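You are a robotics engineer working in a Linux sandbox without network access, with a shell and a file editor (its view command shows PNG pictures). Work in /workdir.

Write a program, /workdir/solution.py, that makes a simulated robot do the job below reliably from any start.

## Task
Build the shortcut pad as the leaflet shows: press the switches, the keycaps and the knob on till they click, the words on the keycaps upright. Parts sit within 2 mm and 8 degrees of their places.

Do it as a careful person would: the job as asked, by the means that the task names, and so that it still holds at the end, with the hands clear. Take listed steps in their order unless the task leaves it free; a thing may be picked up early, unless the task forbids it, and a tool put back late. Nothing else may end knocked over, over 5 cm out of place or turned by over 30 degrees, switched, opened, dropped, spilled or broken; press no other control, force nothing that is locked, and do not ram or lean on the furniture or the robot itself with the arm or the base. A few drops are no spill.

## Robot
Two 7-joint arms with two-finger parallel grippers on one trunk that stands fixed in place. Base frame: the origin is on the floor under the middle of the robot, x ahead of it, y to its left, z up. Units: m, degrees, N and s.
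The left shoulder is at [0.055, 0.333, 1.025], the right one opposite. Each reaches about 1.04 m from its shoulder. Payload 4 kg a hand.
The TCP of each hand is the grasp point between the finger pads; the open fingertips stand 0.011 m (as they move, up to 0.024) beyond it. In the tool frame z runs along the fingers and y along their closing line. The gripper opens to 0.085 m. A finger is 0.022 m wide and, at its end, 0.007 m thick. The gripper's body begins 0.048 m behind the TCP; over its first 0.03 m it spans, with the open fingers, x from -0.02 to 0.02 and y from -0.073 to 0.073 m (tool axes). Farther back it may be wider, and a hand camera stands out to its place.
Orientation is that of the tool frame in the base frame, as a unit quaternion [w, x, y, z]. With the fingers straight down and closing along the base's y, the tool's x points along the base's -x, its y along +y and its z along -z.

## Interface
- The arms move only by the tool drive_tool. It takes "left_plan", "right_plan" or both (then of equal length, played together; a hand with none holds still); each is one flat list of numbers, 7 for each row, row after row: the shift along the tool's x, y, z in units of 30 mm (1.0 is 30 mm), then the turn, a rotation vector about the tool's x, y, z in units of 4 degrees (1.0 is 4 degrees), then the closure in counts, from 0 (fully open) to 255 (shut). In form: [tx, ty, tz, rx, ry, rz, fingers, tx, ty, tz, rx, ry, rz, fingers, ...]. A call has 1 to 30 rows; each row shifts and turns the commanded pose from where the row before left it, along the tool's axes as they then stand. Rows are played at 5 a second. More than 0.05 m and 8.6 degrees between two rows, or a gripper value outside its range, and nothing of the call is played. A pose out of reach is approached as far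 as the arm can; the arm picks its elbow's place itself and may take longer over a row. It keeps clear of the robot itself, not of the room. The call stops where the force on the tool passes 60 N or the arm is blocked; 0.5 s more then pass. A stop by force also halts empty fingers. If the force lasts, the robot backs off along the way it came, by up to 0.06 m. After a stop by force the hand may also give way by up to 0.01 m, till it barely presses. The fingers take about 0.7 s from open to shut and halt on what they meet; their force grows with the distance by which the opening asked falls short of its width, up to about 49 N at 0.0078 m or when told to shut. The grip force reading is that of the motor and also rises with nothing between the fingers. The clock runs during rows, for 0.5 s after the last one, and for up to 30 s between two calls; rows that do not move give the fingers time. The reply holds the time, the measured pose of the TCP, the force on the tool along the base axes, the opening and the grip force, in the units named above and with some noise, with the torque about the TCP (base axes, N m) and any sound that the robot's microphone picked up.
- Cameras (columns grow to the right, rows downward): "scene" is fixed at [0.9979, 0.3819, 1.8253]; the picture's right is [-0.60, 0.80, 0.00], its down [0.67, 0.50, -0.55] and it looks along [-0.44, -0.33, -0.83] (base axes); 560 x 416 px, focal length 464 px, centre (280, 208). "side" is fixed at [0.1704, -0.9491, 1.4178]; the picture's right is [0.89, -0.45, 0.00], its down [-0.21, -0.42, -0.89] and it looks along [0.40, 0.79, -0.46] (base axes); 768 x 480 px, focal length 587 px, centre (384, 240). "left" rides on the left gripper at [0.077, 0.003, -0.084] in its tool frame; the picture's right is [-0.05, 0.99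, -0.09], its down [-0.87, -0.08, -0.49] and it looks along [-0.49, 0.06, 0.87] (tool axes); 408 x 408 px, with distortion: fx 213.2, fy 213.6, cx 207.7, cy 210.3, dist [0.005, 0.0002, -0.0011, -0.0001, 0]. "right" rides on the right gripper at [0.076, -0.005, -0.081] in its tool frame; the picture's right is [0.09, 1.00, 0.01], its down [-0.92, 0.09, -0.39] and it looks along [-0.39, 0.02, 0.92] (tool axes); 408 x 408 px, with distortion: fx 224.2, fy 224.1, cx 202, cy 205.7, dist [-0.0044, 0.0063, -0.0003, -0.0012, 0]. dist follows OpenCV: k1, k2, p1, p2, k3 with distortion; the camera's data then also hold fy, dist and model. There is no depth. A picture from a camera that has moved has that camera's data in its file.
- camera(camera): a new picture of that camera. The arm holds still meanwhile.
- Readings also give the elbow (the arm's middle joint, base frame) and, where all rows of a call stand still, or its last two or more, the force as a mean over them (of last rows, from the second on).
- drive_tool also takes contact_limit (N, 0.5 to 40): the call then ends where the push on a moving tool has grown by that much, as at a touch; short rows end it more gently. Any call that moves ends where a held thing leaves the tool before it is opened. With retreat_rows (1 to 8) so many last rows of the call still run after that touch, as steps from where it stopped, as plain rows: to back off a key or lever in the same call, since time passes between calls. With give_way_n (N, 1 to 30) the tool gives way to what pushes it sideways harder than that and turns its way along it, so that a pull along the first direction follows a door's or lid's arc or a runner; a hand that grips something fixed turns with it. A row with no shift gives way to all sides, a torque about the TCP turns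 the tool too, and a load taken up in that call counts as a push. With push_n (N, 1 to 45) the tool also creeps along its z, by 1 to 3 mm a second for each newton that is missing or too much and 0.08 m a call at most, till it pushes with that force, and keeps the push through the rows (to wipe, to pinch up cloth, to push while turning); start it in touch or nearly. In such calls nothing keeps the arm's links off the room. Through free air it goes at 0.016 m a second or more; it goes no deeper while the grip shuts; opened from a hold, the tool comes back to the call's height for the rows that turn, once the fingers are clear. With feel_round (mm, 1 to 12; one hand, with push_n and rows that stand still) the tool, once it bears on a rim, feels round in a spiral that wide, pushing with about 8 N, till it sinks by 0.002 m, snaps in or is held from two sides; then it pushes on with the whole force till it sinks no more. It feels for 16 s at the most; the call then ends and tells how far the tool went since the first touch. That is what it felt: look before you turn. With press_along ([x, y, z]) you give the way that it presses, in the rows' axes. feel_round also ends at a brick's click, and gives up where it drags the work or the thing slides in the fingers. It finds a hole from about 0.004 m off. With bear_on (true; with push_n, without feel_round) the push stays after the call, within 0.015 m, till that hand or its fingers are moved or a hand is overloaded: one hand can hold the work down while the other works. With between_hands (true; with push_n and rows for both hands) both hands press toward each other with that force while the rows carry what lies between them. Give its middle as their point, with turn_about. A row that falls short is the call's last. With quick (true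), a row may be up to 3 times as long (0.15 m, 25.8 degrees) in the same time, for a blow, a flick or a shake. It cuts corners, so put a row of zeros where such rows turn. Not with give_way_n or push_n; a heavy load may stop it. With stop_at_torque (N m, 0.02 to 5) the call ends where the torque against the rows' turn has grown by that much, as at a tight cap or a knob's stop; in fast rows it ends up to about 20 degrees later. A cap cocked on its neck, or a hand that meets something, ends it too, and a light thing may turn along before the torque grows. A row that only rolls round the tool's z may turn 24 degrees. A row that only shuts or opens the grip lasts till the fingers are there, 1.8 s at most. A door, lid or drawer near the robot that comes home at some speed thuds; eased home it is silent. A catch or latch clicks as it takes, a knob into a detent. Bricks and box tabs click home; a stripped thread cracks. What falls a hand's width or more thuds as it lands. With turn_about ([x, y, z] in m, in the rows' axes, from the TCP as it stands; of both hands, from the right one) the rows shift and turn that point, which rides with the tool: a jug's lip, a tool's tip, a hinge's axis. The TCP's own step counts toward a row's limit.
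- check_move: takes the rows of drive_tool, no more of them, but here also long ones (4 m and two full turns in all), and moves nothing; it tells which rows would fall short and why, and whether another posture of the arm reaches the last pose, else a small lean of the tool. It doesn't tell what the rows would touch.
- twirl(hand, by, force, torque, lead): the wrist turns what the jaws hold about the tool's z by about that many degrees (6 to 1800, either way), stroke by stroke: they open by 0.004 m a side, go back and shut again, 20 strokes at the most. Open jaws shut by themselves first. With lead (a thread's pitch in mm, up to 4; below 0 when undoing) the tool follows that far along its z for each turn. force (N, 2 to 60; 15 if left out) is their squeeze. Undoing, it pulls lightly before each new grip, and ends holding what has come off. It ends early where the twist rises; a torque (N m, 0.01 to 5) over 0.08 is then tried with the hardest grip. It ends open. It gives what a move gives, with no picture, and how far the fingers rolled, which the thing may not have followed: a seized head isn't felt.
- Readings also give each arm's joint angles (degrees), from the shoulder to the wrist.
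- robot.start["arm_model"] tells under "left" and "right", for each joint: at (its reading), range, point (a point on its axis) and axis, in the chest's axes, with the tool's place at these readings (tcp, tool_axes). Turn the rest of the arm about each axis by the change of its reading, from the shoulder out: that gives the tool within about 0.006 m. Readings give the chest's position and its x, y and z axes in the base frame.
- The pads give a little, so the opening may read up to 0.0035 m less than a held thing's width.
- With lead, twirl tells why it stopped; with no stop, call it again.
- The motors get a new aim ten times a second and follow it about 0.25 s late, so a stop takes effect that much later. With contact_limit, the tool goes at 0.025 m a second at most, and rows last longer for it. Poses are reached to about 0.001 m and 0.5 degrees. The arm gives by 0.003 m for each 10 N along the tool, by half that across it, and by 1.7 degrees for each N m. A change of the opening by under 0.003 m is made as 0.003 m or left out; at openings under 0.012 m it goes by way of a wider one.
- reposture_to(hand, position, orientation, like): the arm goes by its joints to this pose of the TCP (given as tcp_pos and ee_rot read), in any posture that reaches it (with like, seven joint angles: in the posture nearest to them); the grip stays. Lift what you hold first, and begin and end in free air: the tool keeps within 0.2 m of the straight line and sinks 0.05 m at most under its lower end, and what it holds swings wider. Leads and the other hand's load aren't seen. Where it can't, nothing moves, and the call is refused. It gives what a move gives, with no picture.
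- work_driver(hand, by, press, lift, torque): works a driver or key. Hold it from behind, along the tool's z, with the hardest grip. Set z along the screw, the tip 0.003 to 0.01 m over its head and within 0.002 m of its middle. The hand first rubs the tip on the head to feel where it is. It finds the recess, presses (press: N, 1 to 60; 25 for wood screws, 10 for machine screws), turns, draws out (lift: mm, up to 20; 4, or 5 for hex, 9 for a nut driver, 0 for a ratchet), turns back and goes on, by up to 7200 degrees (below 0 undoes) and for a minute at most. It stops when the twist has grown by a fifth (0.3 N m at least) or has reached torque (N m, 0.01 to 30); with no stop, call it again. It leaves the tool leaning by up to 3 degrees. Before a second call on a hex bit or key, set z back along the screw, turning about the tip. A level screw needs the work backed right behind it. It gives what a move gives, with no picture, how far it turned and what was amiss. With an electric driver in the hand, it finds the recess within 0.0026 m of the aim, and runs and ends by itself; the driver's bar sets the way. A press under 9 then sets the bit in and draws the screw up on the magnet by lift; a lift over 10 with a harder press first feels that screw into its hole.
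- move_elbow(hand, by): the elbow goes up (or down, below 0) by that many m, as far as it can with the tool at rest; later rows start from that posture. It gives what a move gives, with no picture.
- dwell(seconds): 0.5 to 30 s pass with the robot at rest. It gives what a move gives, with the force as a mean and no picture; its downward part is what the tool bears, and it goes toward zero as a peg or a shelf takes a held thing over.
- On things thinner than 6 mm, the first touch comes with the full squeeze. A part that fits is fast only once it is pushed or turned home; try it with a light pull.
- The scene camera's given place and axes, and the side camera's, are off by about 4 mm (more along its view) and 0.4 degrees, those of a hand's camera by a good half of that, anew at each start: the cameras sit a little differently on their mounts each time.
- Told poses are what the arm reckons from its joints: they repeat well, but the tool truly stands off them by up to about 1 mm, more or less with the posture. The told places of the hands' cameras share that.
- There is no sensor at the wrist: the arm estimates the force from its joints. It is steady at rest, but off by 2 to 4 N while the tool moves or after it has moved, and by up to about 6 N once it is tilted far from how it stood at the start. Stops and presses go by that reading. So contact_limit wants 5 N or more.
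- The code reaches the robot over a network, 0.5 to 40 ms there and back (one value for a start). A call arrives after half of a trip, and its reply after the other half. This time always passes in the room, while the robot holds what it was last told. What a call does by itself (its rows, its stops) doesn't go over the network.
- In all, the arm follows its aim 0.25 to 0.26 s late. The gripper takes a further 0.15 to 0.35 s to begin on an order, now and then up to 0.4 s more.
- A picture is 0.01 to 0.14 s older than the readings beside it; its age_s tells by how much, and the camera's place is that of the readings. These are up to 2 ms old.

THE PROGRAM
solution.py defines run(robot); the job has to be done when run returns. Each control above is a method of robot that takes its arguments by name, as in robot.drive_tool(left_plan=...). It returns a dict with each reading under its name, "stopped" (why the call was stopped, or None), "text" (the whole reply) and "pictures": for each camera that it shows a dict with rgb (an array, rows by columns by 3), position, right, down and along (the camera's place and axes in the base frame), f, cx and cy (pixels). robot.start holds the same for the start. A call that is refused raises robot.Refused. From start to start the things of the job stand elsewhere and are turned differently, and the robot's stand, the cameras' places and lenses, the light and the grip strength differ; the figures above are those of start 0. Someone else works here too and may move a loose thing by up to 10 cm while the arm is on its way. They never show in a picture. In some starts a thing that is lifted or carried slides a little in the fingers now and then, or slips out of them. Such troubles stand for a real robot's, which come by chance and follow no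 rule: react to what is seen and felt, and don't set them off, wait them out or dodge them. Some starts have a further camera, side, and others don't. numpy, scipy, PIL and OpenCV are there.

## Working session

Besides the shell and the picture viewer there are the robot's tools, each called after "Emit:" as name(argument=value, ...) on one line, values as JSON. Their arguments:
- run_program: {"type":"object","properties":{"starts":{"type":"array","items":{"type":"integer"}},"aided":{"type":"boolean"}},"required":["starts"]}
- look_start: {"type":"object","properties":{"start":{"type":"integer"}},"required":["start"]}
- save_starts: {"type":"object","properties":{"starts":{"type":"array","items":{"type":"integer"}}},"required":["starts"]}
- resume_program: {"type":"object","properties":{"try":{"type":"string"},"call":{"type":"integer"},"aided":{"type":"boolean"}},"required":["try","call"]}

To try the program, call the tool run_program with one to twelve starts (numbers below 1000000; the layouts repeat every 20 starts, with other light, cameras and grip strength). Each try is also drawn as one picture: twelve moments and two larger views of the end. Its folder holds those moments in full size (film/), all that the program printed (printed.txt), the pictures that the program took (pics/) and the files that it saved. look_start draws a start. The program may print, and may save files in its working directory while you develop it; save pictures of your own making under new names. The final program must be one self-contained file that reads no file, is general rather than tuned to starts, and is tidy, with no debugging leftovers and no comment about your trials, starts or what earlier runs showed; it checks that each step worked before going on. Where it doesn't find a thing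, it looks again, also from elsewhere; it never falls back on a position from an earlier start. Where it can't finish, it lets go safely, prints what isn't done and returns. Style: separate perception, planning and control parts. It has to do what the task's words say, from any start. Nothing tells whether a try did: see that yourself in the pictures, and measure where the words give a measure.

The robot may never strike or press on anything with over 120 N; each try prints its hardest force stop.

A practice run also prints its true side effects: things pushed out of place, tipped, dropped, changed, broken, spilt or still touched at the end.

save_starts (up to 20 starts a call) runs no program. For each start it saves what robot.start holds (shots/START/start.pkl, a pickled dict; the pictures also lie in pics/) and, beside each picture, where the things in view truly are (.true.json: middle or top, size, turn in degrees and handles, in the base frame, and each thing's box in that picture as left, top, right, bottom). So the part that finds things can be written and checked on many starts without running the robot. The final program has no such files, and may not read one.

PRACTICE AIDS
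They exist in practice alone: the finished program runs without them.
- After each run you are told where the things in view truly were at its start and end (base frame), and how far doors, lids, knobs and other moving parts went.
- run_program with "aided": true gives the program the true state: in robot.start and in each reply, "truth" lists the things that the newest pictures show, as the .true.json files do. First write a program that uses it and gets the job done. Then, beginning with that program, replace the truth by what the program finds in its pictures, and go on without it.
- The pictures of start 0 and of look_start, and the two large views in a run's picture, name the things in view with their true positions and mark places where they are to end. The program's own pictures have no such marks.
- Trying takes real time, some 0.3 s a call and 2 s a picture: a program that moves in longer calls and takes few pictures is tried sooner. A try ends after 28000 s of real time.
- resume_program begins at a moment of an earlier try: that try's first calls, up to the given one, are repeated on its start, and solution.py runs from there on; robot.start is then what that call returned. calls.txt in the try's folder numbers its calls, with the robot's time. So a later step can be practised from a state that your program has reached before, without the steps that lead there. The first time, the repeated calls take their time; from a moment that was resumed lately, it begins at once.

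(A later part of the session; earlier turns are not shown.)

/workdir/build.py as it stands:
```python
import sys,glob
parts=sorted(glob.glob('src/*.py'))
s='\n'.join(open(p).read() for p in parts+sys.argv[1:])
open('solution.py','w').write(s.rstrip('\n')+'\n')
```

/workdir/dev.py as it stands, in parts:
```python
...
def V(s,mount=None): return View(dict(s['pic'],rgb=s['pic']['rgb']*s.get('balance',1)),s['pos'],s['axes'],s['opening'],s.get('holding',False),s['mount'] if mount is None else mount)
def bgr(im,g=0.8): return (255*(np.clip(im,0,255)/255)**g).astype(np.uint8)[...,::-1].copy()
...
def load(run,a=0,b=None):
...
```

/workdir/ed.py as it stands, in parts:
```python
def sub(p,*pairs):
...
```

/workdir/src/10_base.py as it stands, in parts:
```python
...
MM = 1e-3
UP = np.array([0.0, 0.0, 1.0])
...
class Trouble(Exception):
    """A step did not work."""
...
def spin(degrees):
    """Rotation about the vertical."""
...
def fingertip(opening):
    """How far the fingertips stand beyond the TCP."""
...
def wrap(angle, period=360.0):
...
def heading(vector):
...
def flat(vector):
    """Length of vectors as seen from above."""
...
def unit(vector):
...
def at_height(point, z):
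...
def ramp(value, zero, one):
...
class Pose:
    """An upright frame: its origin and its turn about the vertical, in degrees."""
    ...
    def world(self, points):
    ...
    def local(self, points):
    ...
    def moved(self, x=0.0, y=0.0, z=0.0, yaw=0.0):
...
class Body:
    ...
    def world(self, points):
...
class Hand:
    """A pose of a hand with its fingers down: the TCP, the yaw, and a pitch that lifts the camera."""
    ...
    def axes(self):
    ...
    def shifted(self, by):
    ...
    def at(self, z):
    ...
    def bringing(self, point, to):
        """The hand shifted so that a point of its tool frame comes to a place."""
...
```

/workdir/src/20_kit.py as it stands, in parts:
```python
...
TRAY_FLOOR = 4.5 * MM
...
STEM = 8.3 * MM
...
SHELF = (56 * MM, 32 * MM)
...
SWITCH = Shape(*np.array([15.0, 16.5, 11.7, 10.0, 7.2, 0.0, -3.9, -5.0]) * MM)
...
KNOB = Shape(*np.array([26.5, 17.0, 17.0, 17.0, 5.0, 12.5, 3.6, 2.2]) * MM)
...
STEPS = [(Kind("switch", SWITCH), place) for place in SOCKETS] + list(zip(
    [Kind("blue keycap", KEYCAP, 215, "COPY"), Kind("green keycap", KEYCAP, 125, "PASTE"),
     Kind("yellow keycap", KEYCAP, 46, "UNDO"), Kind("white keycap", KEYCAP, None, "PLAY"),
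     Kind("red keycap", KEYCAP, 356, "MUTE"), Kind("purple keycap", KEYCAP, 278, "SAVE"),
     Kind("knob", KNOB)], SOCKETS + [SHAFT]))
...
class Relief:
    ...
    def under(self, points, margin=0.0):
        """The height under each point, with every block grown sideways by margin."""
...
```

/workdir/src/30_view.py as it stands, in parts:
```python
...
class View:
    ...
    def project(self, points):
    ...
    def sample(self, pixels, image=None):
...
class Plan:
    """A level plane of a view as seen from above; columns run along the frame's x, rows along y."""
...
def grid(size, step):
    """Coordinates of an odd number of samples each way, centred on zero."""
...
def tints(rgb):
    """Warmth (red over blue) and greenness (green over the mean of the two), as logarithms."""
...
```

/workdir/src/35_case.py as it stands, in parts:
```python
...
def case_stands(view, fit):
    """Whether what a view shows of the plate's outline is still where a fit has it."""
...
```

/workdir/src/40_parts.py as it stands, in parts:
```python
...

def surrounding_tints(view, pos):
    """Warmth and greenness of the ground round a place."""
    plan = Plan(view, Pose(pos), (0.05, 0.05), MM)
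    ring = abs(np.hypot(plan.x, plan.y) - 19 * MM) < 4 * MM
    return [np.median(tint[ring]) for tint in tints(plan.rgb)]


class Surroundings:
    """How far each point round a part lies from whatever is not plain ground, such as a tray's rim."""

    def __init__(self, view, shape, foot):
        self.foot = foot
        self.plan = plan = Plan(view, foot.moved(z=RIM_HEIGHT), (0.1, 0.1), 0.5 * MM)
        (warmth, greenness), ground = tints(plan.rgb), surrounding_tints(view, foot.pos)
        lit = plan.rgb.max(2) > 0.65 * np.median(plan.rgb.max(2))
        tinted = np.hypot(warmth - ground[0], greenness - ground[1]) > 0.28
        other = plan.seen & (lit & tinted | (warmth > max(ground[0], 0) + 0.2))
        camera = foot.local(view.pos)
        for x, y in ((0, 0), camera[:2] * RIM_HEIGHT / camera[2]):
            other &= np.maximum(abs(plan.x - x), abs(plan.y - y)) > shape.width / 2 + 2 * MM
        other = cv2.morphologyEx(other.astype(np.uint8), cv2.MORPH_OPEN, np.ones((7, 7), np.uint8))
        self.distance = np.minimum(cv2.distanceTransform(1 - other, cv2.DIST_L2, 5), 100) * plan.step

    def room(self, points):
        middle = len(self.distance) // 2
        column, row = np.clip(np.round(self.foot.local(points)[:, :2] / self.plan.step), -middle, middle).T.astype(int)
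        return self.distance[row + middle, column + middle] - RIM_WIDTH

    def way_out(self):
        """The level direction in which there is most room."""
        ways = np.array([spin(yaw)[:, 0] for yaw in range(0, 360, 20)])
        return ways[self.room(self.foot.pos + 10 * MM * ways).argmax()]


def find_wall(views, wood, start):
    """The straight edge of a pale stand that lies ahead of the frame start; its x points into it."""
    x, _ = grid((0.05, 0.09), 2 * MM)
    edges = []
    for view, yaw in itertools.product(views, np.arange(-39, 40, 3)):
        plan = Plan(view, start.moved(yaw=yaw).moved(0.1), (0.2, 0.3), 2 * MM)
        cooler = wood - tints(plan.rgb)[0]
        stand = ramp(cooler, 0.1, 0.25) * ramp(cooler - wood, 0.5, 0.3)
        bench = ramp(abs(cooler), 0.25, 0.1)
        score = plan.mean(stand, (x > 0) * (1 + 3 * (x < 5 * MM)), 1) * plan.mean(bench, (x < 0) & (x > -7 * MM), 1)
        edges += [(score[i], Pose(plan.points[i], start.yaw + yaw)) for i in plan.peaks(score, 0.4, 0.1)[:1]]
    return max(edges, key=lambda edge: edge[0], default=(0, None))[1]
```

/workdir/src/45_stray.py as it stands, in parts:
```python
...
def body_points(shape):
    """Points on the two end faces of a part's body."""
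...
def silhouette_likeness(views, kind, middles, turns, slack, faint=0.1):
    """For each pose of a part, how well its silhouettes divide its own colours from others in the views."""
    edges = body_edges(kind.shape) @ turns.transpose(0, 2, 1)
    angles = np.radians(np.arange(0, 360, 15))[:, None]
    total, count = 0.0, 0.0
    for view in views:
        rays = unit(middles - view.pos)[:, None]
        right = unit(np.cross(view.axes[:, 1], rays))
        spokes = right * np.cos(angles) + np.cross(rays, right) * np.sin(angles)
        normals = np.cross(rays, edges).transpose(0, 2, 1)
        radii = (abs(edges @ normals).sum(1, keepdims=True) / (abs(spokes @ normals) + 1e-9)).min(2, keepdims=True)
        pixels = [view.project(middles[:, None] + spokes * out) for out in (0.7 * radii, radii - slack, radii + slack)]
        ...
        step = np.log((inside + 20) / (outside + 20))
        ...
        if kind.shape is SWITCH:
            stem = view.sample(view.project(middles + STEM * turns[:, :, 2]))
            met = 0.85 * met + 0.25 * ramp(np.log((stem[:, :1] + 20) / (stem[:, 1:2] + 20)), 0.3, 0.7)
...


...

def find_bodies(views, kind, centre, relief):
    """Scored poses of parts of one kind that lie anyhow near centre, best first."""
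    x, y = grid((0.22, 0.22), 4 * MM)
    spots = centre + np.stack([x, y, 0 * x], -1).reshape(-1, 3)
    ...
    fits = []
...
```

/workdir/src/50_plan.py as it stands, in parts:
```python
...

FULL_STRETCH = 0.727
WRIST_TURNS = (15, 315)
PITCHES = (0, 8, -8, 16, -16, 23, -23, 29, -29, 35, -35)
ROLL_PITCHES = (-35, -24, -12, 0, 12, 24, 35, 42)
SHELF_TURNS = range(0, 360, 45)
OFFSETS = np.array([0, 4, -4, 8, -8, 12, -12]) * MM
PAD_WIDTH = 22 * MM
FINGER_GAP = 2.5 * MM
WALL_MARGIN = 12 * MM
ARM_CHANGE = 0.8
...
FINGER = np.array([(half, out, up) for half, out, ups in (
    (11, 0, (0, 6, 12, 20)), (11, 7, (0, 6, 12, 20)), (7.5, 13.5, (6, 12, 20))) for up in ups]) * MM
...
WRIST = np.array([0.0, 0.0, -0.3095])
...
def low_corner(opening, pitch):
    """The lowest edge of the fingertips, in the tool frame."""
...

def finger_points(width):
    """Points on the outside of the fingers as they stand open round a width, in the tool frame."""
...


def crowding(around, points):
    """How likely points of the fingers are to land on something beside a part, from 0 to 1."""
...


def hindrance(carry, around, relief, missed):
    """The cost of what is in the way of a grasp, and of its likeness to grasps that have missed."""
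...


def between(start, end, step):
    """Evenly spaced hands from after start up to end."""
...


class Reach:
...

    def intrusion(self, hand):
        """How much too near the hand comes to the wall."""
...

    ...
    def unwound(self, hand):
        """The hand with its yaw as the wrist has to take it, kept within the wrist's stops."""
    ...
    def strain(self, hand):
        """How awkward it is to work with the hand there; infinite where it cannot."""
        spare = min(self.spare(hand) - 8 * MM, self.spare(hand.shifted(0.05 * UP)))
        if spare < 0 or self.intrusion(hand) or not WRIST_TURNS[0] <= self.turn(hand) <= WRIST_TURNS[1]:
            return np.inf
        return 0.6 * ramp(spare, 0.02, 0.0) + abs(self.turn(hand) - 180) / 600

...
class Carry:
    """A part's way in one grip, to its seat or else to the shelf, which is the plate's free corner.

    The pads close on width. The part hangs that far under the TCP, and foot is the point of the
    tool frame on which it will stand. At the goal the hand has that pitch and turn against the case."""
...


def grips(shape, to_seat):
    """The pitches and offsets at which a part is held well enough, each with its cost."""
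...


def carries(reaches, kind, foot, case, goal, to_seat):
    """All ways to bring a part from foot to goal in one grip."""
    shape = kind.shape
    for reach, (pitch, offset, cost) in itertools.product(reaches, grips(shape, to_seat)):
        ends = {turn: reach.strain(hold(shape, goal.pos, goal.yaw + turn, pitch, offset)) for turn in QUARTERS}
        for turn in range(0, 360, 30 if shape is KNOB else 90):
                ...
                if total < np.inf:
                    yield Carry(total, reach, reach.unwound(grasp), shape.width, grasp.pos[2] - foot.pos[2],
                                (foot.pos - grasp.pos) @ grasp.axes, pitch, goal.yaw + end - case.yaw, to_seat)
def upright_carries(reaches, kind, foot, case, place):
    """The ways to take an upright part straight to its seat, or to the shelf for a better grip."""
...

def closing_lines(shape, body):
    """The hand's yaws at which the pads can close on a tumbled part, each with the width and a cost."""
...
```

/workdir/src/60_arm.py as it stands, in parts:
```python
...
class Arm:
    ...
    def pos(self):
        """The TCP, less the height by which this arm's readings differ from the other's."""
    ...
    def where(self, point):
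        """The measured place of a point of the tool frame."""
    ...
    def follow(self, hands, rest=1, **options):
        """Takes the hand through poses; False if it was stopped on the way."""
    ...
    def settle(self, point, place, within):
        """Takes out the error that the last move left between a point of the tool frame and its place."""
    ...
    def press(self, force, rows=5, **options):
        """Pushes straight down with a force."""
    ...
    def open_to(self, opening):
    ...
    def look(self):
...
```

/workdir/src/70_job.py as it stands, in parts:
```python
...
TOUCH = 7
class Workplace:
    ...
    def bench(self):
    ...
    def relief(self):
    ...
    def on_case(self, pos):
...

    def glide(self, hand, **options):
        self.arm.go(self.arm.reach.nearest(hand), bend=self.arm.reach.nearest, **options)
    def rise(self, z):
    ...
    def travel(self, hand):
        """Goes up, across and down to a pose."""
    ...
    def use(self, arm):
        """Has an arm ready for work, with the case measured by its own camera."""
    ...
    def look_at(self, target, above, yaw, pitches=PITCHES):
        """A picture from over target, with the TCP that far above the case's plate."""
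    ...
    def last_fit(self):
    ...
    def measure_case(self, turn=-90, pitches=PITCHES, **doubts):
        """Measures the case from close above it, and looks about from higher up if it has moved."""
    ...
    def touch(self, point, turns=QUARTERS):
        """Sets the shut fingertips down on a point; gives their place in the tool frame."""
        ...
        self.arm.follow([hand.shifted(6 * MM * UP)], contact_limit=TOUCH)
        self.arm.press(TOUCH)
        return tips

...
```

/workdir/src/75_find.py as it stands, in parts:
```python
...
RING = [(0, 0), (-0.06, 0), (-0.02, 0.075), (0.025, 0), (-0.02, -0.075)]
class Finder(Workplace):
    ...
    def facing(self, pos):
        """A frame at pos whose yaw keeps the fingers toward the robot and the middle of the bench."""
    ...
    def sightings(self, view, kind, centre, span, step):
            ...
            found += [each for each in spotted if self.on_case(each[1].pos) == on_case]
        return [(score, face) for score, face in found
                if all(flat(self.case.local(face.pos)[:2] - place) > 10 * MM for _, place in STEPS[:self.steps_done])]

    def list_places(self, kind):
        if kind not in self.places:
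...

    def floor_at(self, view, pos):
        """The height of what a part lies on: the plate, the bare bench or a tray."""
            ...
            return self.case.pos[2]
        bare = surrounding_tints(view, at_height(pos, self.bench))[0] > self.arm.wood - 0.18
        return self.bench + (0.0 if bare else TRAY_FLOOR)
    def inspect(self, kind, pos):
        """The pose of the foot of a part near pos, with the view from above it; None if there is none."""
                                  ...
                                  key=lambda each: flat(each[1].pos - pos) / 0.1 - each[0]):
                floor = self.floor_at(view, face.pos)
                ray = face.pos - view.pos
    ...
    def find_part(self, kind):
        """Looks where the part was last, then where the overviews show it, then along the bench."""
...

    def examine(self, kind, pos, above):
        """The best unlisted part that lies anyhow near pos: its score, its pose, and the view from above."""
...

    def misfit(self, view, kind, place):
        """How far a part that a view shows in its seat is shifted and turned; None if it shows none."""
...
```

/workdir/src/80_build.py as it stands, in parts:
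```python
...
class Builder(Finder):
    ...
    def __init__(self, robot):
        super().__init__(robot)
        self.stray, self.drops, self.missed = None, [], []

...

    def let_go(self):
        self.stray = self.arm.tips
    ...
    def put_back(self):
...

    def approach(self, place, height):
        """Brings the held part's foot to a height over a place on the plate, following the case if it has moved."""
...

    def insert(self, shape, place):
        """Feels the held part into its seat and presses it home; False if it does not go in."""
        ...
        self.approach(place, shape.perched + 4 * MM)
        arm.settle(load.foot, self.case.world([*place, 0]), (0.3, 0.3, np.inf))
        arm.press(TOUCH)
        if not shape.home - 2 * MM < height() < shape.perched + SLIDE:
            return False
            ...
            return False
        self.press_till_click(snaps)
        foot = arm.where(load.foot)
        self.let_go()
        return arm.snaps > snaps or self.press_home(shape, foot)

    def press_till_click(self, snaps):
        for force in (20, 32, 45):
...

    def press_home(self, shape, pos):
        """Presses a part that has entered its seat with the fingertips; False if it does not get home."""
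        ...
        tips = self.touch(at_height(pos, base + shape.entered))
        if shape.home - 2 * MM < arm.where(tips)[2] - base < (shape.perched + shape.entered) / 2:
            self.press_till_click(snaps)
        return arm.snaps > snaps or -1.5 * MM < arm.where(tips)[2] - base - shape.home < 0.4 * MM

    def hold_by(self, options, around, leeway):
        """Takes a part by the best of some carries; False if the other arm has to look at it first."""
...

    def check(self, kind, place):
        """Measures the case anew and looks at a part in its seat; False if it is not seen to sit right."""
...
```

```bash
cd /workdir && cat > dl.py <<'EOF'
import sys,re,glob
# compact log of steps with a DROP / slip
n=int(sys.argv[2]) if len(sys.argv)>2 else 700
for d in sorted(glob.glob('/workdir/runs/'+sys.argv[1])):
    t=[l.strip() for l in open(d+'/printed.txt') if l.strip()]; steps=[[]]
    for l in t:
        if l.startswith(('STEP','END')): steps.append([])
        steps[-1].append(l)
    print('==',d[-11:],steps[-1][0])
    for s in steps:
        if not re.search('DROP|slip|Trace|Stopped',' '.join(s)): continue
        o=[]
        for l in s:
            if re.match(r'press|held|fit_case|[a-z ]+: |wall|TROUBLE.*dropped',l): continue
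            l=re.sub(r'stopped in row \d+ \(\w+ hand\): |pitch |turn |cost | opening 0.0$|plan |EXAM | t\d+|TROUBLE #\d+|the fingers got |>> ','',l).replace(', ',',').replace('SHELF','>').replace('floor ','f')
            o.append(l[:70])
        j='; '.join(o); print('  ',j[:n],'...'*(len(j)>n))
EOF
python3 dl.py '021_start4[2345]' 1000
```

```text
== 021_start42 END pics 249 real 2026
   STEP switch #23; nothing at [ 0.657 -0.026  0.868] #23; L 23 270 seat f4.5 2.0+0.0; DROP at [2,27,30]; #30 0.90 ([39,4,9],102); #35 0.85 ([39,4,9],100); L -35 225 > end 42 f20.4 6.6+0.0; #42 0.91 ([53,30,8],0); L 0 270 seat f20.0 0.1+0.0 
   STEP switch #46; L 16 270 seat f4.5 1.0+0.0; DROP at [111,7,28]; #52 0.88 ([108,10,-10],104); L 12 225 > end -2 f2.0 12.7+1.3; ALERT case moved? #53; #60 0.87 ([53,30,9],94); L 42 135 > end -35 f20.7 5.0+0.0; ALERT case moved? #61; #68 0.95 ([59,30,8],7); L 0 225 > end 4 f21.3 0.2+0.0; ALERT case moved? #69; #76 0.87 ([56,32,8],0); L 0 270 seat f20.0 0.1+0.0 
   STEP switch #88; survey right False; R 8 270 seat f4.5 0.3+0.0; DROP at [14,-18,26]; #102 0.85 ([18,-17,8],90); L -35 225 > end 42 f21.2 4.7+0.0; #109 0.79 ([18,-18,9],90); L -35 225 > end 42 f22.3 4.7+0.0; t585 contact;  no good grip; #115 0.82 ([18,-17,9],90); L -35 225 > end 42 f21.4 4.7+1.0; #122 0.88 ([56,36,8],0); L 0 270 seat f20.0 0.3+0.0 
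   STEP red keycap #146; L 0 270 seat f4.5 0.1+0.0; DROP at [-46,-12,29]; #152 0.99 ([-38,-3,12],90); L 12 225 > f23.1 14.8+0.0; ALERT case moved? #153; #160 1.00 ([57,32,12],94); L 12 225 > end 16 f21.2 10.3+0.0; ALERT case moved? #161; #168 1.00 ([57,32,12],90); L 12 225 > f22.2 10.2+0.0; ALERT case moved? #169; #176 1.00 ([57,34,11],90); L 12 225 > f22.0 10.2+0.0; ALERT case moved? #177; #184 1.00 ([57,33,12],94); L 12 225 > end 16 f22.0 10.3+0.0; #191 1.00 ([57,33,12],90); L 12 225 > f22.5 10.2+0.0; ALERT case moved? #192; #199 1.00 ([56,33,12],93); L 12 225 > end 15 f21.7 10.3+0.0; #206 1.00 ([56,33,12],94); L 12 225 > end 16 f21.9 10.3+0.0; ALERT case moved? #207; #214 1.00 ([57,33,11],90); L 12 225 > f22.0 10.2+0.0; ALERT case moved? #215; #222 1.00 ([56,32,12],92); L 12 225 > end 14 f22.2 10.2+0.0; ALERT case moved? #223; #230 0.99 ([56,33,12],93); L 12 225 > end 15 f21.6 10.3+0.0; ALERT case moved? #231; #238 1.00 ([57,33,12],93); L 12 225 > end 15 f21.5 10.3+0.0; ALERT case move ...
== 021_start43 END pics 344 real 2229
   STEP switch #21; R 0 270 seat f4.5 0.1+0.0; DROP at [-60,-19,25]; #27 0.81 ([-61,18,10],0); #32 0.76 ([-19,-31,11],106); R 0 270 seat f4.5 0.1+0.0 
   STEP switch #36; R 0 270 seat f4.5 0.2+0.0; DROP at [148,-26,25]; #42 0.54 ([183,42,-9],16); #47 1.05 ([183,41,-7],0); #52 0.83 ([-19,-31,10],103); #57 0.57 ([80,-40,6],180); #62 1.02 ([182,42,-7],15); #67 0.94 ([183,41,-7],0); R 0 270 > f6.8 0.2+0.1; #74 0.88 ([57,33,9],0); R 0 270 > f23.3 0.1+0.0; #81 0.89 ([57,32,9],0); R 0 270 > f23.2 0.1+0.0; #88 0.91 ([56,32,7],6); R 0 270 seat f20.0 0.1+0.0; t437 contact; t441 contact;  something is in the way on the plate; #96 0.84 ([57,32,8],0); R 0 270 > f22.3 0.1+0.0; #103 0.85 ([56,32,9],0); R 0 270 > f22.9 0.1+0.0; #110 0.87 ([55,33,7],9); R 0 270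 seat f20.0 0.1+0.0 
   STEP blue keycap #210; L 8 270 seat f4.5 1.0+0.0; L 8 270 seat f4.5 1.0+0.0; DROP at [-197,55,21]; #218 1.00 ([-165,86,-9],180); #223 1.00 ([-165,86,-9],180); L 42 90 > end -35 f5.3 14.8+0.0; #230 1.00 ([56,29,13],90); L 42 90 > end -35 f23.3 4.1+0.0; #237 1.00 ([56,33,7],169); R -35 270 > end 42 f19.5 12.8+0.0; #244 0.99 ([57,34,6],180); R 42 180 > end -35 f20.8 14.7+0.0; #251 0.97 ([57,33,11],90); R -35 270 > end 42 f21.9 4.6+0.0; #258 0.97 ([56,30,7],8); R 0 0 seat f20.0 0.1+0.0 
   STEP green keycap #262; R 16 180 seat f4.5 1.4+0.7; DROP at [-126,27,30]; #268 0.99 ([-129,1,-10],180); R 42 180 > end -35 f4.7 14.7+8.0; t1210 contact;  no good grip; #274 0.99 ([-139,1,-9],180); R 42 180 > end -35 f5.7 14.8+8.0; t1236 contact;  no good grip; #280 0.99 ([-139,6,-8],180); L -35 225 > end 42 f6.1 14.8+8.0; #287 0.99 ([-140,6,-8],175); L -35 225 > end 42 f5.4 13.6+9.0; t1295 contact;  no good grip; #293 0.99 ([-147,7,-8],180); L -35 225 > end 42 f6.0 14.8+8.0; t1324 contact;  no good grip; #299 0.99 ([-147,10,-8],180); L -35 225 > end 42 f6.4 14.8+9.0; t1351 contact;  no good grip; #305 0.99 ([-147,18,-8],180); R 42 180 > end -35 f6.1 14.8+9.0; #312 0.99 ([-147,18,-9],180); R 42 180 > end -35 f5.9 14.8+9.0; t1406 contact;  no good grip; #318 0.99 ([-148,23,-9],180); R -35 270 > end 42 f5.5 15.0+9.0; t1436 contact;  no good grip; #324 0.99 ([-155,23,-9],180); R 42 180 > end -35 f5.4 14.7+10.0; t1465 contact;  no good grip; #330 0.99 ([-164,23,-9],180); R -35 270 > end 42  ...
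== 021_start44 END pics 298 real 1821
   STEP switch #15; R 0 0 seat f4.5 0.1+0.0; DROP at [-24,19,25]; #21 0.86 ([-5,83,-9],105); #26 0.85 ([-5,83,-11],97); R 42 270 > end -35 f1.1 5.6+0.0; #33 1.01 ([56,37,7],0); R 0 0 seat f20.0 0.1+0.0 
   STEP switch #40; R -8 0 seat f4.5 0.3+0.0; DROP at [-60,-18,26]; #46 0.72 ([-58,-15,8],108); #51 0.87 ([10,19,11],26); #56 0.80 ([-63,15,12],27); #61 0.64 ([14,15,12],17); #66 0.74 ([-57,-15,8],110); #71 0.84 ([-57,-15,8],111); R -12 315 > end 9 f19.4 10.2+0.0; t350 contact;  no good grip; #77 0.92 ([-59,-19,9],25); R 12 315 > end -6 f19.4 1.3+0.0; t374 contact; t377 contact;  no good grip; #83 0.99 ([-59,-19,7],23); R -12 315 > end 8 f18.0 0.6+1.0; t404 contact;  no good grip; #89 0.89 ([-59,-19,8],19); R 12 315 > end 3 f19.4 1.3+1.0; t432 contact;  no good grip; #95 0.84 ([-58,-17,9],100); R 0 315 > end 10 f19.5 11.3+1.0;  no good grip; #101 0.88 ([-59,-18,10],100); R 0 315 > end 10 f19.5 11.5+2.0; t484 contact;  no good grip; #107 0.87 ([-60,-17,10],101); R 0 315 > end 11 f19.8 11.0+3.0; t510 contact;  no good grip; #113 0.90 ([-59,-18,9],97); R -24 315 > end 42 f19.3 10.2+5.0;  no good grip; #119 0.83 ([-58,-17,9],107); R 0 315 > f19.5 15.2+1.0; t560 contact;  no good grip; #125 0. ...
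   STEP green keycap #191; L 0 0 seat f4.5 0.5+0.0; DROP at [-44,22,28] opening 0.0204; #197 0.00 None; t925 the held thing left the tool; #202 0.40 ([-47,98,-14],0); #207 0.99 ([-46,99,-15],180); #212 0.00 None; #217 0.95 ([-46,97,-8],43); #222 0.98 ([-47,98,-13],180); L 42 135 > end -35 f1.1 14.7+0.0; ALERT case moved? #223; #230 0.89 ([57,34,11],90); R -35 315 > end 42 f22.2 4.7+0.0; #237 0.86 ([57,35,11],90); R -35 315 > end 42 f22.1 4.7+0.0; t1049 right hand out of reach,approached as far as the arm can: row 8 ; t1051 right hand out of reach,approached as far as the arm can: row 1 ; t1052 right hand out of reach,approached as far as the arm can: row 1 ;  the right hand did not get to [ 0.54  -0.138  0.94 ]; #243 0.85 ([57,35,11],90); R -35 315 > end 42 f22.2 4.7+0.0; t1070 right hand out of reach,approached as far as the arm can: row 8 ; t1071 right hand out of reach,approached as far as the arm can: row 1 ; t1073 right hand out of reach,approached as far as the arm can: row 1 ;  the ...
== 021_start45 END pics 154 real 1384
   STEP switch #29; L 16 270 seat f4.5 1.3+0.0; DROP at [15,-16,28]; #35 0.82 ([40,-41,8],90); #40 0.89 ([40,-40,9],104); L 42 135 > end -35 f20.3 8.1+0.0; ALERT case moved? #41; #48 1.04 ([57,32,7],0); L 8 270 seat f20.0 0.3+0.0 
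   STEP green keycap #73; L 0 270 seat f4.5 0.1+0.0; DROP at [-144,-10,28]; #79 0.70 ([-221,20,-8],24); #84 0.94 ([-222,18,-9],36); #89 0.98 ([-221,19,-10],0); #94 0.00 None; #99 0.00 None; L 0 180 seat f4.5 1.2+0.0 
   STEP yellow keycap #103; L 8 270 seat f4.5 0.3+0.0; DROP at [-148,10,29]; #109 0.95 ([-161,11,-5],90); L 42 135 > end -35 f5.6 4.2+0.0; ALERT case moved? #110; #119 1.00 ([56,33,6],0); L 16 180 seat f20.0 1.5+0.0 
   STEP purple keycap #129; L 0 270 seat f4.5 0.1+0.0; DROP at [-272,16,27]; #135 0.90 ([-283,17,-10],0); L 0 270 seat f4.5 0.1+0.0 
```

```bash
cd /workdir
grep -m3 -A1 'out of reach' runs/021_start44/printed.txt | cut -c1-260; grep -n -m2 'out of reach' runs/021_start44/calls.txt | cut -c1-400; ls runs/021_start44 | grep -v shot; python3 - <<'EOF'
import pickle
s=pickle.load(open('/workdir/shots/0/start.pkl','rb'))
m=s['arm_model']['right']
print(type(m), m.keys() if hasattr(m,'keys') else '')
print(str(m)[:1400])
EOF
```

```text
     >> t1049 right hand out of reach, approached as far as the arm can: row 8 (row 8: joint 6 at its end (1 is at the shoulder); short by 0.007 m and 5.0 degrees)
     >> t1051 right hand out of reach, approached as far as the arm can: row 1 (row 1: joint 6 at its end (1 is at the shoulder); short by 0.006 m and 4.0 degrees)
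     >> t1052 right hand out of reach, approached as far as the arm can: row 1 (row 1: joint 6 at its end (1 is at the shoulder); short by 0.005 m and 4.0 degrees)
  TROUBLE #237 t1053 the right hand did not get to [ 0.54  -0.138  0.94 ]
calls.txt
film
film.png
pics
printed.txt
solution.py
<class 'dict'> dict_keys(['at', 'range', 'point', 'axis', 'slides', 'tcp', 'tool_axes'])
{'at': [39.79, 14.03, -1.5, 67.71, 0.37, 98.25, 138.8], 'range': [[-175.0, 175.0], [-126.0, 126.0], [-175.0, 175.0], [2.0, 145.0], [-175.0, 175.0], [-117.0, 117.0], [-175.0, 175.0]], 'point': [[0.06, -0.33, -0.1284], [0.0634, -0.3341, 0.0], [0.1067, -0.3064, 0.2041], [0.1417, -0.269, 0.4083], [0.2927, -0.1284, 0.4383], [0.3715, -0.0592, 0.4535], [0.3714, -0.059, 0.286]], 'axis': [[0.0, 0.0, 1.0], [-0.6399, 0.7684, 0.0], [-0.1863, -0.1551, -0.9702], [-0.6592, 0.7519, 0.0063], [-0.7448, -0.6517, -0.1438], [-0.6585, 0.7526, -0.0001], [-0.0003, -0.0001, 1.0]], 'slides': [False, False, False, False, False, False, False], 'tcp': [0.3715, -0.059, 0.144], 'tool_axes': [[-1.0, 0.0002, -0.0003], [0.0002, 1.0, 0.0001], [0.0003, 0.0001, -1.0]]}
```

```bash
cd /workdir && cat > zoom.py <<'EOF'
from dev import *
# zoom.py run:shot:x,y,z ...  (case-frame mm) -> /tmp/z.png
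ims=[]
for a in sys.argv[1:]:
    run,n,p=a.split(':'); run=glob.glob('/workdir/runs/'+run.replace('_','_start'))[0].split('/')[-1]
    for k in n.split('+'):
        s=load(run,int(k),int(k)+1)[0]; v=V(s); c=Pose(*s['case'])
        px=v.project(c.world(np.array(eval(p))*MM))
        im=cv2.warpAffine(bgr(v.rgb,0.7),np.array([[2.2,0,110-2.2*px[0]],[0,2.2,110-2.2*px[1]]]),(220,220),flags=cv2.INTER_CUBIC)
        cv2.putText(im,run[-2:]+':'+k,(2,12),0,0.45,(0,255,255)); ims.append(im)
while len(ims)%6: ims.append(ims[0]*0)
cv2.imwrite('/tmp/z.png',np.vstack([np.hstack(ims[i:i+6]) for i in range(0,len(ims),6)]))
EOF
python3 zoom.py 021_41:25+32+44+56+121+127:103,-25,-10 021_43:264+270+276+289+308+326:-140,6,-8 021_44:67+68+73+74+91+92:-59,-18,8
```

```text
(no output)
```

View /tmp/z.png

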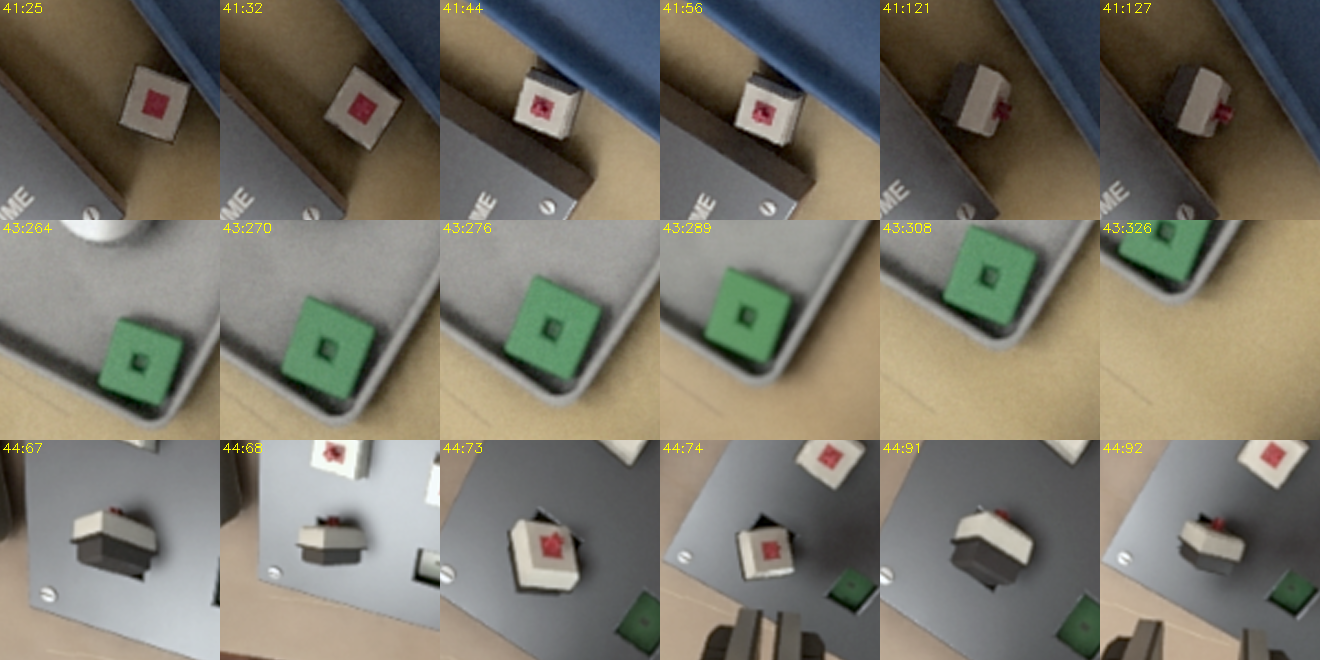

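```bash
cd /workdir && cat ed.py && cat > /tmp/e.py <<'EOF'
import sys; sys.path.insert(0,'/workdir')
from ed import sub
sub('50',
('FULL_STRETCH = 0.727\n','UPPER_ARM, FOREARM, FULL_STRETCH = 0.421, 0.314, 0.727\nWRIST_BEND = 113\n'),
('FINGER_GAP = 2.5 * MM\n','WIDTH_DOUBT = 2.5 * MM\nFINGER_GAP = 2.5 * MM\n'),
(('def finger_points','def crowding'),'''def finger_points(opening):
    """Points on the outside of the fingers, in the tool frame."""
    return np.array([[x * half, side * (opening / 2 + out), fingertip(opening) - up]
                     for x in np.linspace(-1, 1, 5) for side in (-1, 1) for half, out, up in FINGER])


'''),
(('def hindrance','def between'),'''def bumping(relief, points):
    """The cost of points of the fingers that lie in or close beside the pad."""
    return sum(weight * np.sqrt(ramp((relief.under(points, margin) - points[:, 2]).max(), 0.0, 6 * MM))
               for margin, weight in ((2 * MM, 4), (0.0, 12)))


def hindrance(carry, around, relief):
    """The cost of what is in the way of a grasp."""
    points = carry.grasp.world(finger_points(carry.opening))
    beside_case = around.foot.pos[2] < relief.case.pos[2] - 8 * MM
    return bumping(relief, points) + 8 * crowding(around, points) * beside_case


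def repetition(grasp, tried):
    """The cost of a grasp's likeness to others that have not got the part home."""
    return sum(1.0 + 3 * (np.linalg.norm(grasp.pos - other.pos) < 3 * MM) for other in tried
               if flat(grasp.pos - other.pos) < 0.02 and abs(wrap(grasp.yaw - other.yaw, 180)) < 20)


'''),
('    def intrusion(self, hand):','''    def bend(self, hand):
        """The angle between the forearm and the hand, with the elbow up."""
        wrist = hand.world(WRIST) - self.shoulder
        span = np.linalg.norm(wrist)
        slope = np.arcsin(wrist[2] / span) - np.arccos(
            np.clip((span ** 2 + FOREARM ** 2 - UPPER_ARM ** 2) / (2 * span * FOREARM), -1, 1))
        return np.degrees(np.arccos(spin(heading(wrist)) @ [np.cos(slope), 0, np.sin(slope)] @ hand.axes[:, 2]))

    def intrusion(self, hand):'''),
(('        spare = min(self.spare(hand) - 8','        return 0.6 * ramp'),'''        lifted, turn = hand.shifted(0.05 * UP), self.turn(hand)
        spare = min(self.spare(hand) - 8 * MM, self.spare(lifted))
        if spare < 0 or turn != np.clip(turn, *WRIST_TURNS) or self.intrusion(hand) or self.bend(lifted) > WRIST_BEND:
            return np.inf
'''),
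('abs(self.turn(hand) - 180) / 600','abs(turn - 180) / 600'),
(('    The pads close on width.','def grips'),'''    The grip is good if its opening lies between widths and it is no more than leeway too high.
    The part hangs that far under the TCP, and foot is the point of the tool frame on which it
    will stand. At the goal the hand has that pitch, and that turn against the case."""
    cost: float
    reach: Reach
    grasp: Hand
    widths: tuple
    leeway: float
    hang: float
    foot: np.ndarray
    pitch: float
    turn: float
    to_seat: bool = False

    @property
    def opening(self):
        return self.widths[1] + FINGER_GAP


'''),
('''    shape = kind.shape
    for reach, (pitch''','''    shape = kind.shape
    widths, leeway = (shape.width - WIDTH_DOUBT, shape.width + WIDTH_DOUBT), shape.side - shape.grip - 1.2 * MM
    for reach, (pitch'''),
('reach.unwound(grasp), shape.width, grasp.pos[2]','reach.unwound(grasp), widths, leeway, grasp.pos[2]'),
(('def closing_lines',None),'''def closing_yaws(shape, body):
    """Yaws of the hand all round a tumbled part, each with the angle at which the pads meet its faces."""
    x, y, top = body.axes.T
    level = np.cross(top, UP) if shape is KNOB else min(x, y, key=lambda axis: abs(axis[2]))
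    for yaw in heading(level) + np.arange(0, 360, 22.5):
        *sides, ends = abs(spin(yaw)[:, 1] @ body.axes)
        yield yaw, np.degrees(np.arccos(min(1.0, max(ends, np.hypot(*sides) if shape is KNOB else max(sides)))))


def rolls(body, yaw, askew):
    """Pitches at the grasp and at the shelf, each with the tilt at which the part will lie and a cost."""
    ahead, across, up = body.axes[:, 2] @ spin(yaw)
    lean = np.degrees(np.arctan2(ahead, up))
    lean = np.copysign(90, lean) if 75 < abs(lean) < 120 else lean
    for pitch in ROLL_PITCHES:
        if abs(across) > 0.7 or askew > 20:
            yield pitch, pitch, 90 * round(body.tilt / 90), 2.0
            continue
        for goal in (0, 90, -90, 180):
            wanted = pitch + wrap(goal - lean)
            end = float(np.clip(wanted, ROLL_PITCHES[0], ROLL_PITCHES[-1]))
            if abs(wanted - end) < (21 if goal % 180 else 33):
                yield pitch, end, abs(goal), ((wanted - end) / 12) ** 2


def shelf_turn(reach, relief, middle, opening, pitch, top):
    """The best turn of a hand that sets a part down, with its cost.

    The part's top points that way in the tool frame. On its side, it is easiest to right with its top to the arm."""
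    def cost(turn):
        hand = Hand(middle, relief.case.yaw + turn, pitch).bringing((fingertip(opening) - 3 * MM) * UP, middle)
        outward = hand.axes @ top @ unit(at_height(middle - reach.shoulder, 0))
        return reach.strain(hand) + bumping(relief, hand.world(finger_points(opening)) + 3 * MM * UP) + 1 + outward
    return min((cost(turn), turn) for turn in SHELF_TURNS)


def righting_carries(reaches, shape, body, relief):
    """The ways to take a part that lies anyhow to the shelf, and to roll it toward upright on the way."""
    points = body.world(body_points(shape))
    for reach, (yaw, askew) in itertools.product(reaches, closing_yaws(shape, body)):
        width = np.ptp(points @ spin(yaw)[:, 1]) + 2.5 * WIDTH_DOUBT
        for pitch, end, tilt, roll_cost in rolls(body, yaw, askew):
            start, finish = Hand(body.pos, yaw, pitch), Hand(body.pos, yaw, end)
            height = -((points - body.pos) @ start.axes @ finish.axes[2]).min()
            turn_cost, turn = shelf_turn(reach, relief, relief.case.world([*SHELF, height]), width, end,
                                         body.axes[:, 2] @ start.axes * (tilt == 90))
            cost = (askew / 25) ** 2 + roll_cost + tilt / 9 + turn_cost + (pitch ** 2 + end ** 2) / 2000
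            for aside, beyond in itertools.product(OFFSETS[:5], np.arange(-6, 1 if shape is KNOB else 7, 2) * MM):
                middle = np.array([aside, 0.0, fingertip(width) + beyond])
                grasp, foot = start.bringing(middle, body.pos), middle - height * finish.axes[2]
                low = grasp.world(low_corner(width, pitch))[2]
                gaps = low - points[:, 2].min(), (low_corner(width, end) - foot) @ finish.axes[2]
                total = (cost + reach.strain(grasp) + (aside / (5 * MM)) ** 2 + ((beyond + 4 * MM) / (5 * MM)) ** 2
                         + sum(1.5 * max(0.0, 1.5 - gap / MM) for gap in gaps))
                if total < 40:
                    yield Carry(total, reach, reach.unwound(grasp), (8 * MM, width), points[:, 2].max() - low - 3 * MM,
                                middle[2] + 0.6 * shape.width, foot, end, turn)


def best_carry(options, in_use, around, relief, tried):
    """The cheapest of some carries, counting a change of arms, what is in the way and what has been tried."""
    best, least = None, np.inf
    for carry in sorted(options, key=lambda carry: carry.cost):
        if carry.cost < least:
            rolled = abs(carry.pitch - carry.grasp.pitch) > 40
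            cost = (carry.cost + ARM_CHANGE * (carry.reach is not in_use) + repetition(carry.grasp, tried)
                    + hindrance(carry, around, relief) * (1 + rolled))
            if cost < least:
                best, least = carry, cost
    if best is None:
        raise Trouble("the part lies where no hand can grip it")
    return best
'''))
sub('45',("stem = view.sample(view.project(middles + STEM * turns[:, :, 2]))","stem = np.maximum(view.sample(view.project(middles + STEM * turns[:, :, 2])), 0)"),
('def find_bodies(views, kind, centre, relief):\n    """Scored poses of parts of one kind that lie anyhow near centre, best first."""\n    x, y = grid((0.22, 0.22), 4 * MM)',
 'def find_bodies(views, kind, centre, span, relief):\n    """Scored poses of parts of one kind that lie anyhow round centre, best first."""\n    x, y = grid((span, span), 4 * MM)'))
sub('40',(('def surrounding_tints','class Surroundings'),'''def surrounding_tints(view, shape, pos):
    """Warmth and greenness of the ground round a part."""
    plan = Plan(view, Pose(pos), (0.05, 0.05), MM)
    ring = abs(np.hypot(plan.x, plan.y) - min(shape.width, 19 * MM)) < 4 * MM
    return [np.median(tint[ring]) for tint in tints(plan.rgb)]


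'''),('surrounding_tints(view, foot.pos)','surrounding_tints(view, shape, foot.pos)'),
(('    def way_out','def find_wall'),'''    def way_out(self, relief):
        """The level direction in which there is most room."""
        ways = np.array([spin(yaw)[:, 0] for yaw in range(0, 360, 15)])
        places = self.foot.pos + 15 * MM * ways
        open_ground = relief.under(places, 13 * MM) < self.foot.pos[2] + 8 * MM
        return ways[(self.room(places) + open_ground).argmax()]


'''))
sub('75',('def floor_at(self, view, pos)','def floor_at(self, view, shape, pos)'),('surrounding_tints(view, at_height','surrounding_tints(view, shape, at_height'),
('self.floor_at(view, face.pos)','self.floor_at(view, shape, face.pos)'),
(('        return [(score, face) for score, face in found','    def list_places'),'''        return [(score, face) for score, face in found if not self.at_filled_seat(face.pos)]

    def at_filled_seat(self, pos):
        return any(self.off(pos, place) < 10 * MM for _, place in STEPS[:self.steps_done])

'''),
(('    def examine','    def misfit'),'''    def examine(self, kind, pos, span):
        """The scored poses of unlisted parts that lie anyhow round pos, and the view from above."""
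        def listed(body):
            return kind.shape is SWITCH and (self.at_filled_seat(body.pos) or any(
                flat(body.pos - other) < 6 * MM for other in self.places.get(kind, [])))

        frame = self.facing(pos)
        views = [self.look_at(frame.world([*offset, 0]), 0.06, frame.yaw) for offset in RING]
        return [fit for fit in find_bodies(views, kind, pos, span, self.relief) if not listed(fit[1])], views[0]

    def find_stray(self, kind, pos, least):
        """Seeks a part round the place where it got loose; gives its pose and the view from above, or None."""
        refuted = []
        for centre in [pos] + [pos + 0.09 * spin(yaw)[:, 0] for yaw in (90, 270, 0, 180)]:
            hints, wide_view = self.examine(kind, centre, 0.2)
            for score, hint in hints:
                fits, view = [(score, hint)], wide_view
                if score < least - 0.07 or any(flat(hint.pos - other) < 15 * MM for other in refuted):
                    continue
                if flat(hint.pos - centre) > 0.02:
                    fits, view = self.examine(kind, hint.pos, 0.04)
                if fits and fits[0][0] > least:
                    return fits[0][1], view
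                refuted.append(hint.pos)
        return None

    def stands_free(self, shape, body):
        """Whether a part stands upright on the shelf, a tray or the bench."""
        if self.on_case(body.pos):
            return body.tilt < 20 and self.off(body.pos, SHELF) < 15 * MM
        return body.tilt < 15 and body.pos[2] - shape.face / 2 < self.bench + TRAY_FLOOR + 3.5 * MM

'''))
sub('70',('    def glide(self','''    def off(self, pos, place):
        """How far pos lies from a place on the plate."""
        return flat(self.case.local(pos)[:2] - place)

    def glide(self'''))
sub('80',
(('        self.stray, self.drops','    def let_go'),'''        self.stray, self.drops, self.tried = None, [], []

    def pick(self, carry):
        """Grips a part, and checks the grip's width and height."""
        arm, grasp = self.arm, carry.grasp
        corner = low_corner(carry.opening, grasp.pitch)
        self.tried.append(grasp)
        self.rise(self.cruise)
        arm.open_to(carry.opening)
        self.travel(grasp.at(self.cruise))
        if arm.follow([grasp.shifted(0.5 * MM * UP)], contact_limit=TOUCH):
            arm.settle(corner, grasp.world(corner), (1.2, 1.2, min(1.2, carry.leeway / MM / 2)))
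        arm.open_to(0.0)
        too_high = arm.where(corner)[2] > grasp.world(corner)[2] + carry.leeway
        if too_high or not carry.widths[0] < arm.opening < carry.widths[1]:
            self.let_go()
            raise Trouble("the fingers got no good grip")
        arm.held = replace(carry, foot=(grasp.world(carry.foot) - arm.pos) @ arm.axes * [1, 0, 1])
        self.leads = []

    def draw_out(self, top, way):
        """Slides a part out of a tight place under the shut fingertips."""
        arm = self.arm
        self.touch(top + 4 * MM * way)
        arm.follow([arm.aim.shifted(15 * MM * way - MM * UP)], contact_limit=2 * TOUCH)
        self.stray, self.tried = arm.tips, []

'''),
(('    def approach','    def insert'),'''    def lower(self, place, height):
        """Brings the held part's foot down to a height over a place on the plate; False if it meets something."""
        arm, load, goal = self.arm, self.arm.held, self.case.world([*place, height])
        hand = arm.reach.unwound(Hand(goal, self.case.yaw + load.turn, load.pitch).bringing(load.foot, goal))
        if arm.reach.spare(hand) < 4 * MM or arm.reach.intrusion(hand) > 4 * MM:
            raise Trouble("the case has gone out of reach")
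        self.travel(hand.at(max(self.cruise, hand.pos[2])))
        arm.follow([hand], contact_limit=TOUCH)
        return arm.pos[2] < hand.pos[2] + 2 * MM

    def approach(self, place, height):
        """Has the held part hover exactly over its seat, following the case if that has moved."""
        arm, load = self.arm, self.arm.held
        if not (self.lower(place, height) and case_stands(arm.look(), self.last_fit())):
            self.measure_case(load.turn, [load.pitch])
            if not self.lower(place, height):
                raise Trouble("something is in the way on the plate")
        arm.settle(load.foot, self.case.world([*place, 0]), (0.3, 0.3, np.inf))

    def shelve(self):
        """Sets the held part down on the shelf."""
        self.lower(SHELF, 7 * MM)
        self.arm.press(TOUCH)
        self.let_go()

'''),
('''        arm.settle(load.foot, self.case.world([*place, 0]), (0.3, 0.3, np.inf))
        arm.press(TOUCH)
        if not shape.home''','''        arm.press(TOUCH)
        if not shape.home'''),
('''        self.press_till_click(snaps)
        foot = arm.where(load.foot)
''','''        foot = arm.where(load.foot)
        self.press_till_click(snaps, load.foot, shape.home)
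'''),
(('    def press_till_click','    def press_home'),'''    def press_till_click(self, snaps, point, home):
        """Presses ever harder, till there is a new click or a point of the tool has sunk past its home height."""
        for force in (20, 32, 45):
            if self.arm.snaps == snaps and self.arm.where(point)[2] > self.case.pos[2] + home - 2 * MM:
                self.arm.press(force)

'''),
('''        if shape.home - 2 * MM < arm.where(tips)[2] - base < (shape.perched + shape.entered) / 2:
            self.press_till_click(snaps)''','''        if arm.where(tips)[2] - base < (shape.perched + shape.entered) / 2:
            self.press_till_click(snaps, tips, shape.home + shape.height)'''),
(('    def hold_by','    def check'),'''    def hold_by(self, options, around, top):
        """Takes a part by the best of some carries; False if it first has to be drawn out or seen by the other arm."""
        carry = best_carry(options, self.arm.reach, around, self.relief, self.tried)
        if self.missed_at(top) and hindrance(carry, around, self.relief) > 4 and not self.on_case(top):
            self.draw_out(top, around.way_out(self.relief))
        elif carry.reach is self.arm.reach:
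            self.pick(carry)
        else:
            self.use(next(arm for arm in self.arms if arm.reach is carry.reach))
        return bool(self.arm.held)

    def missed_at(self, pos):
        return any(flat(grasp.world(fingertip(0.0) * UP) - pos) < 0.02 for grasp in self.tried)

    def rescue(self, kind, place, body, view):
        """Presses a stray part home if it has fallen into its seat, else takes it to the shelf; True if it is home."""
        shape = kind.shape
        if body.tilt < 15 and self.off(body.pos, place) < 3 * MM:
            misfit = self.misfit(view, kind, place)
            if (not misfit or misfit[1] < 20) and self.press_home(shape, body.pos):
                return True
        heights = body.world(body_points(shape))[:, 2]
        foot = Pose(at_height(body.pos, heights.min()), heading(min(body.axes.T, key=lambda axis: abs(axis[2]))))
        options = righting_carries([arm.reach for arm in self.arms], shape, body, self.relief)
        if self.hold_by(options, Surroundings(view, shape, foot), at_height(body.pos, heights.max())):
            self.shelve()
        return False

    def advance(self, kind, place, sure):
        """Carries a part once, toward its seat or into it; True if it is home."""
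        shape, found = kind.shape, None
        self.use(self.arm)
        if self.arm.held:
            self.put_back()
        if self.stray is not None:
            self.measure_case()
            body, view = self.find_stray(kind, self.stray, sure) or (None, None)
            self.stray = body and body.pos
            if body and self.stands_free(shape, body) and (self.on_case(body.pos) or not self.missed_at(body.pos)):
                found = self.inspect(kind, body.pos)
            if body and not found:
                return self.rescue(kind, place, body, view)
        foot, view = found or self.find_part(kind)
        options = upright_carries([arm.reach for arm in self.arms], kind, foot, self.case, place)
        if self.hold_by(options, Surroundings(view, shape, foot), foot.pos + shape.height * UP):
            if self.arm.held.to_seat:
                return self.insert(shape, place)
            self.shelve()
        return False

    def fit(self, kind, place):
        """Does one step; if the part is not to be found, looks again and less strictly where parts were dropped."""
        sure = 0.73
        for _ in range(20):
            try:
                if self.advance(kind, place, sure):
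                    self.steps_done += 1
                    self.stray, self.leads, self.tried = None, [], []
                    return
            except Missing:
                if not self.drops:
                    raise
                self.stray, sure = self.drops.pop(), 0.66
            except Trouble as trouble:
                print(f"{kind.name}: {trouble}")
                if isinstance(trouble, Slip):
                    self.stray, self.tried = self.arm.tips, self.tried[:-1]
                    self.drops.append(self.stray)
        raise Trouble(f"the {kind.name} could not be fitted")

'''))
EOF
python3 /tmp/e.py && python3 build.py && python3 -c "import solution"; cat t_b.py | head -30
```

```text
def sub(p,*pairs):
    import glob
    p=p if '.' in p else glob.glob('/workdir/src/%s*'%p)[0]
    s=open(p).read()
    for a,b in pairs:
        if isinstance(a,tuple): i=s.index(a[0]); a=s[i:s.index(a[1],i)] if a[1] else s[i:]
        assert s.count(a)==1,(p,a,s.count(a)); s=s.replace(a,b)
    open(p,'w').write(s)
from dev import *
D=pickle.load(open('data/drops.pkl','rb')); ims=[]
def relief_of(c,filled): return Relief(c,len(filled))
def draw(v,b,shape,p,yaw,txt):
    pl=Plan(v,Pose(p,yaw),(.07,.07),.35*MM); im=bgr(pl.rgb)
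    h=np.array([shape.width,shape.width,shape.face])/2; C=np.array(list(itertools.product((-1,1),repeat=3)))
    def px(q):
        q=b.world(q); q=v.pos+(q-v.pos)*(p[2]-v.pos[2])/(q[2]-v.pos[2]); return tuple((Pose(p,yaw).local(q)[:2]/.35e-3+100).astype(int).tolist())
    for a in C:
        for e in C:
            if abs(a-e).sum()==2: cv2.line(im,px(a*h),px(e*h),(0,0,255) if a[2]+e[2]==2 else (255,255,0),1)
    im=im[::-1].copy(); cv2.putText(im,txt,(3,15),0,.5,(0,255,255),1); return im
if __name__=='__main__':
  for i,d in enumerate(D):
    if len(sys.argv)>1 and i%2!=int(sys.argv[1]): continue
    S=load(d['run'],d['n']-4,d['n']+1); vs=[V(s) for s in S]; c=Pose(*S[0]['case']); k=K[d['kind']]; t=time.time()
    F=find_bodies(vs,k,S[0]['drop'],relief_of(c,S[0]['filled']))
    near=[f for f in F if flat(f[1].pos-d['true'])<.008]; far=[f for f in F if all(flat(f[1].pos-x['true'])>=.012 for x in D if x['run']==d['run'])]
    e=near and abs(near[0][1].tilt-d['tilt'])
    print(i,k.name[:2],d['tilt'],*(['%.2f'%near[0][0],'d%.0f'%np.linalg.norm((near[0][1].pos-d['true'])/MM),'e%.0f'%e,'h%.2f'%sum(-s*hollowness(vs,k.shape,Body(near[0][1].pos,near[0][1].axes*[1,s,s])) for s in (1,-1))] if near else ['MISS']),'/%.2f'%far[0][0] if far else '','|')
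    b=(near or F)[0][1]; v=min(vs,key=lambda v:flat(v.pos-b.pos)+(not v.shows(v.project(b.pos[None]),20)[0])); cv2.imwrite('/tmp/b%02d.png'%i,draw(v,b,k.shape,b.pos,c.yaw,'%d %d'%(i,b.tilt)))
```

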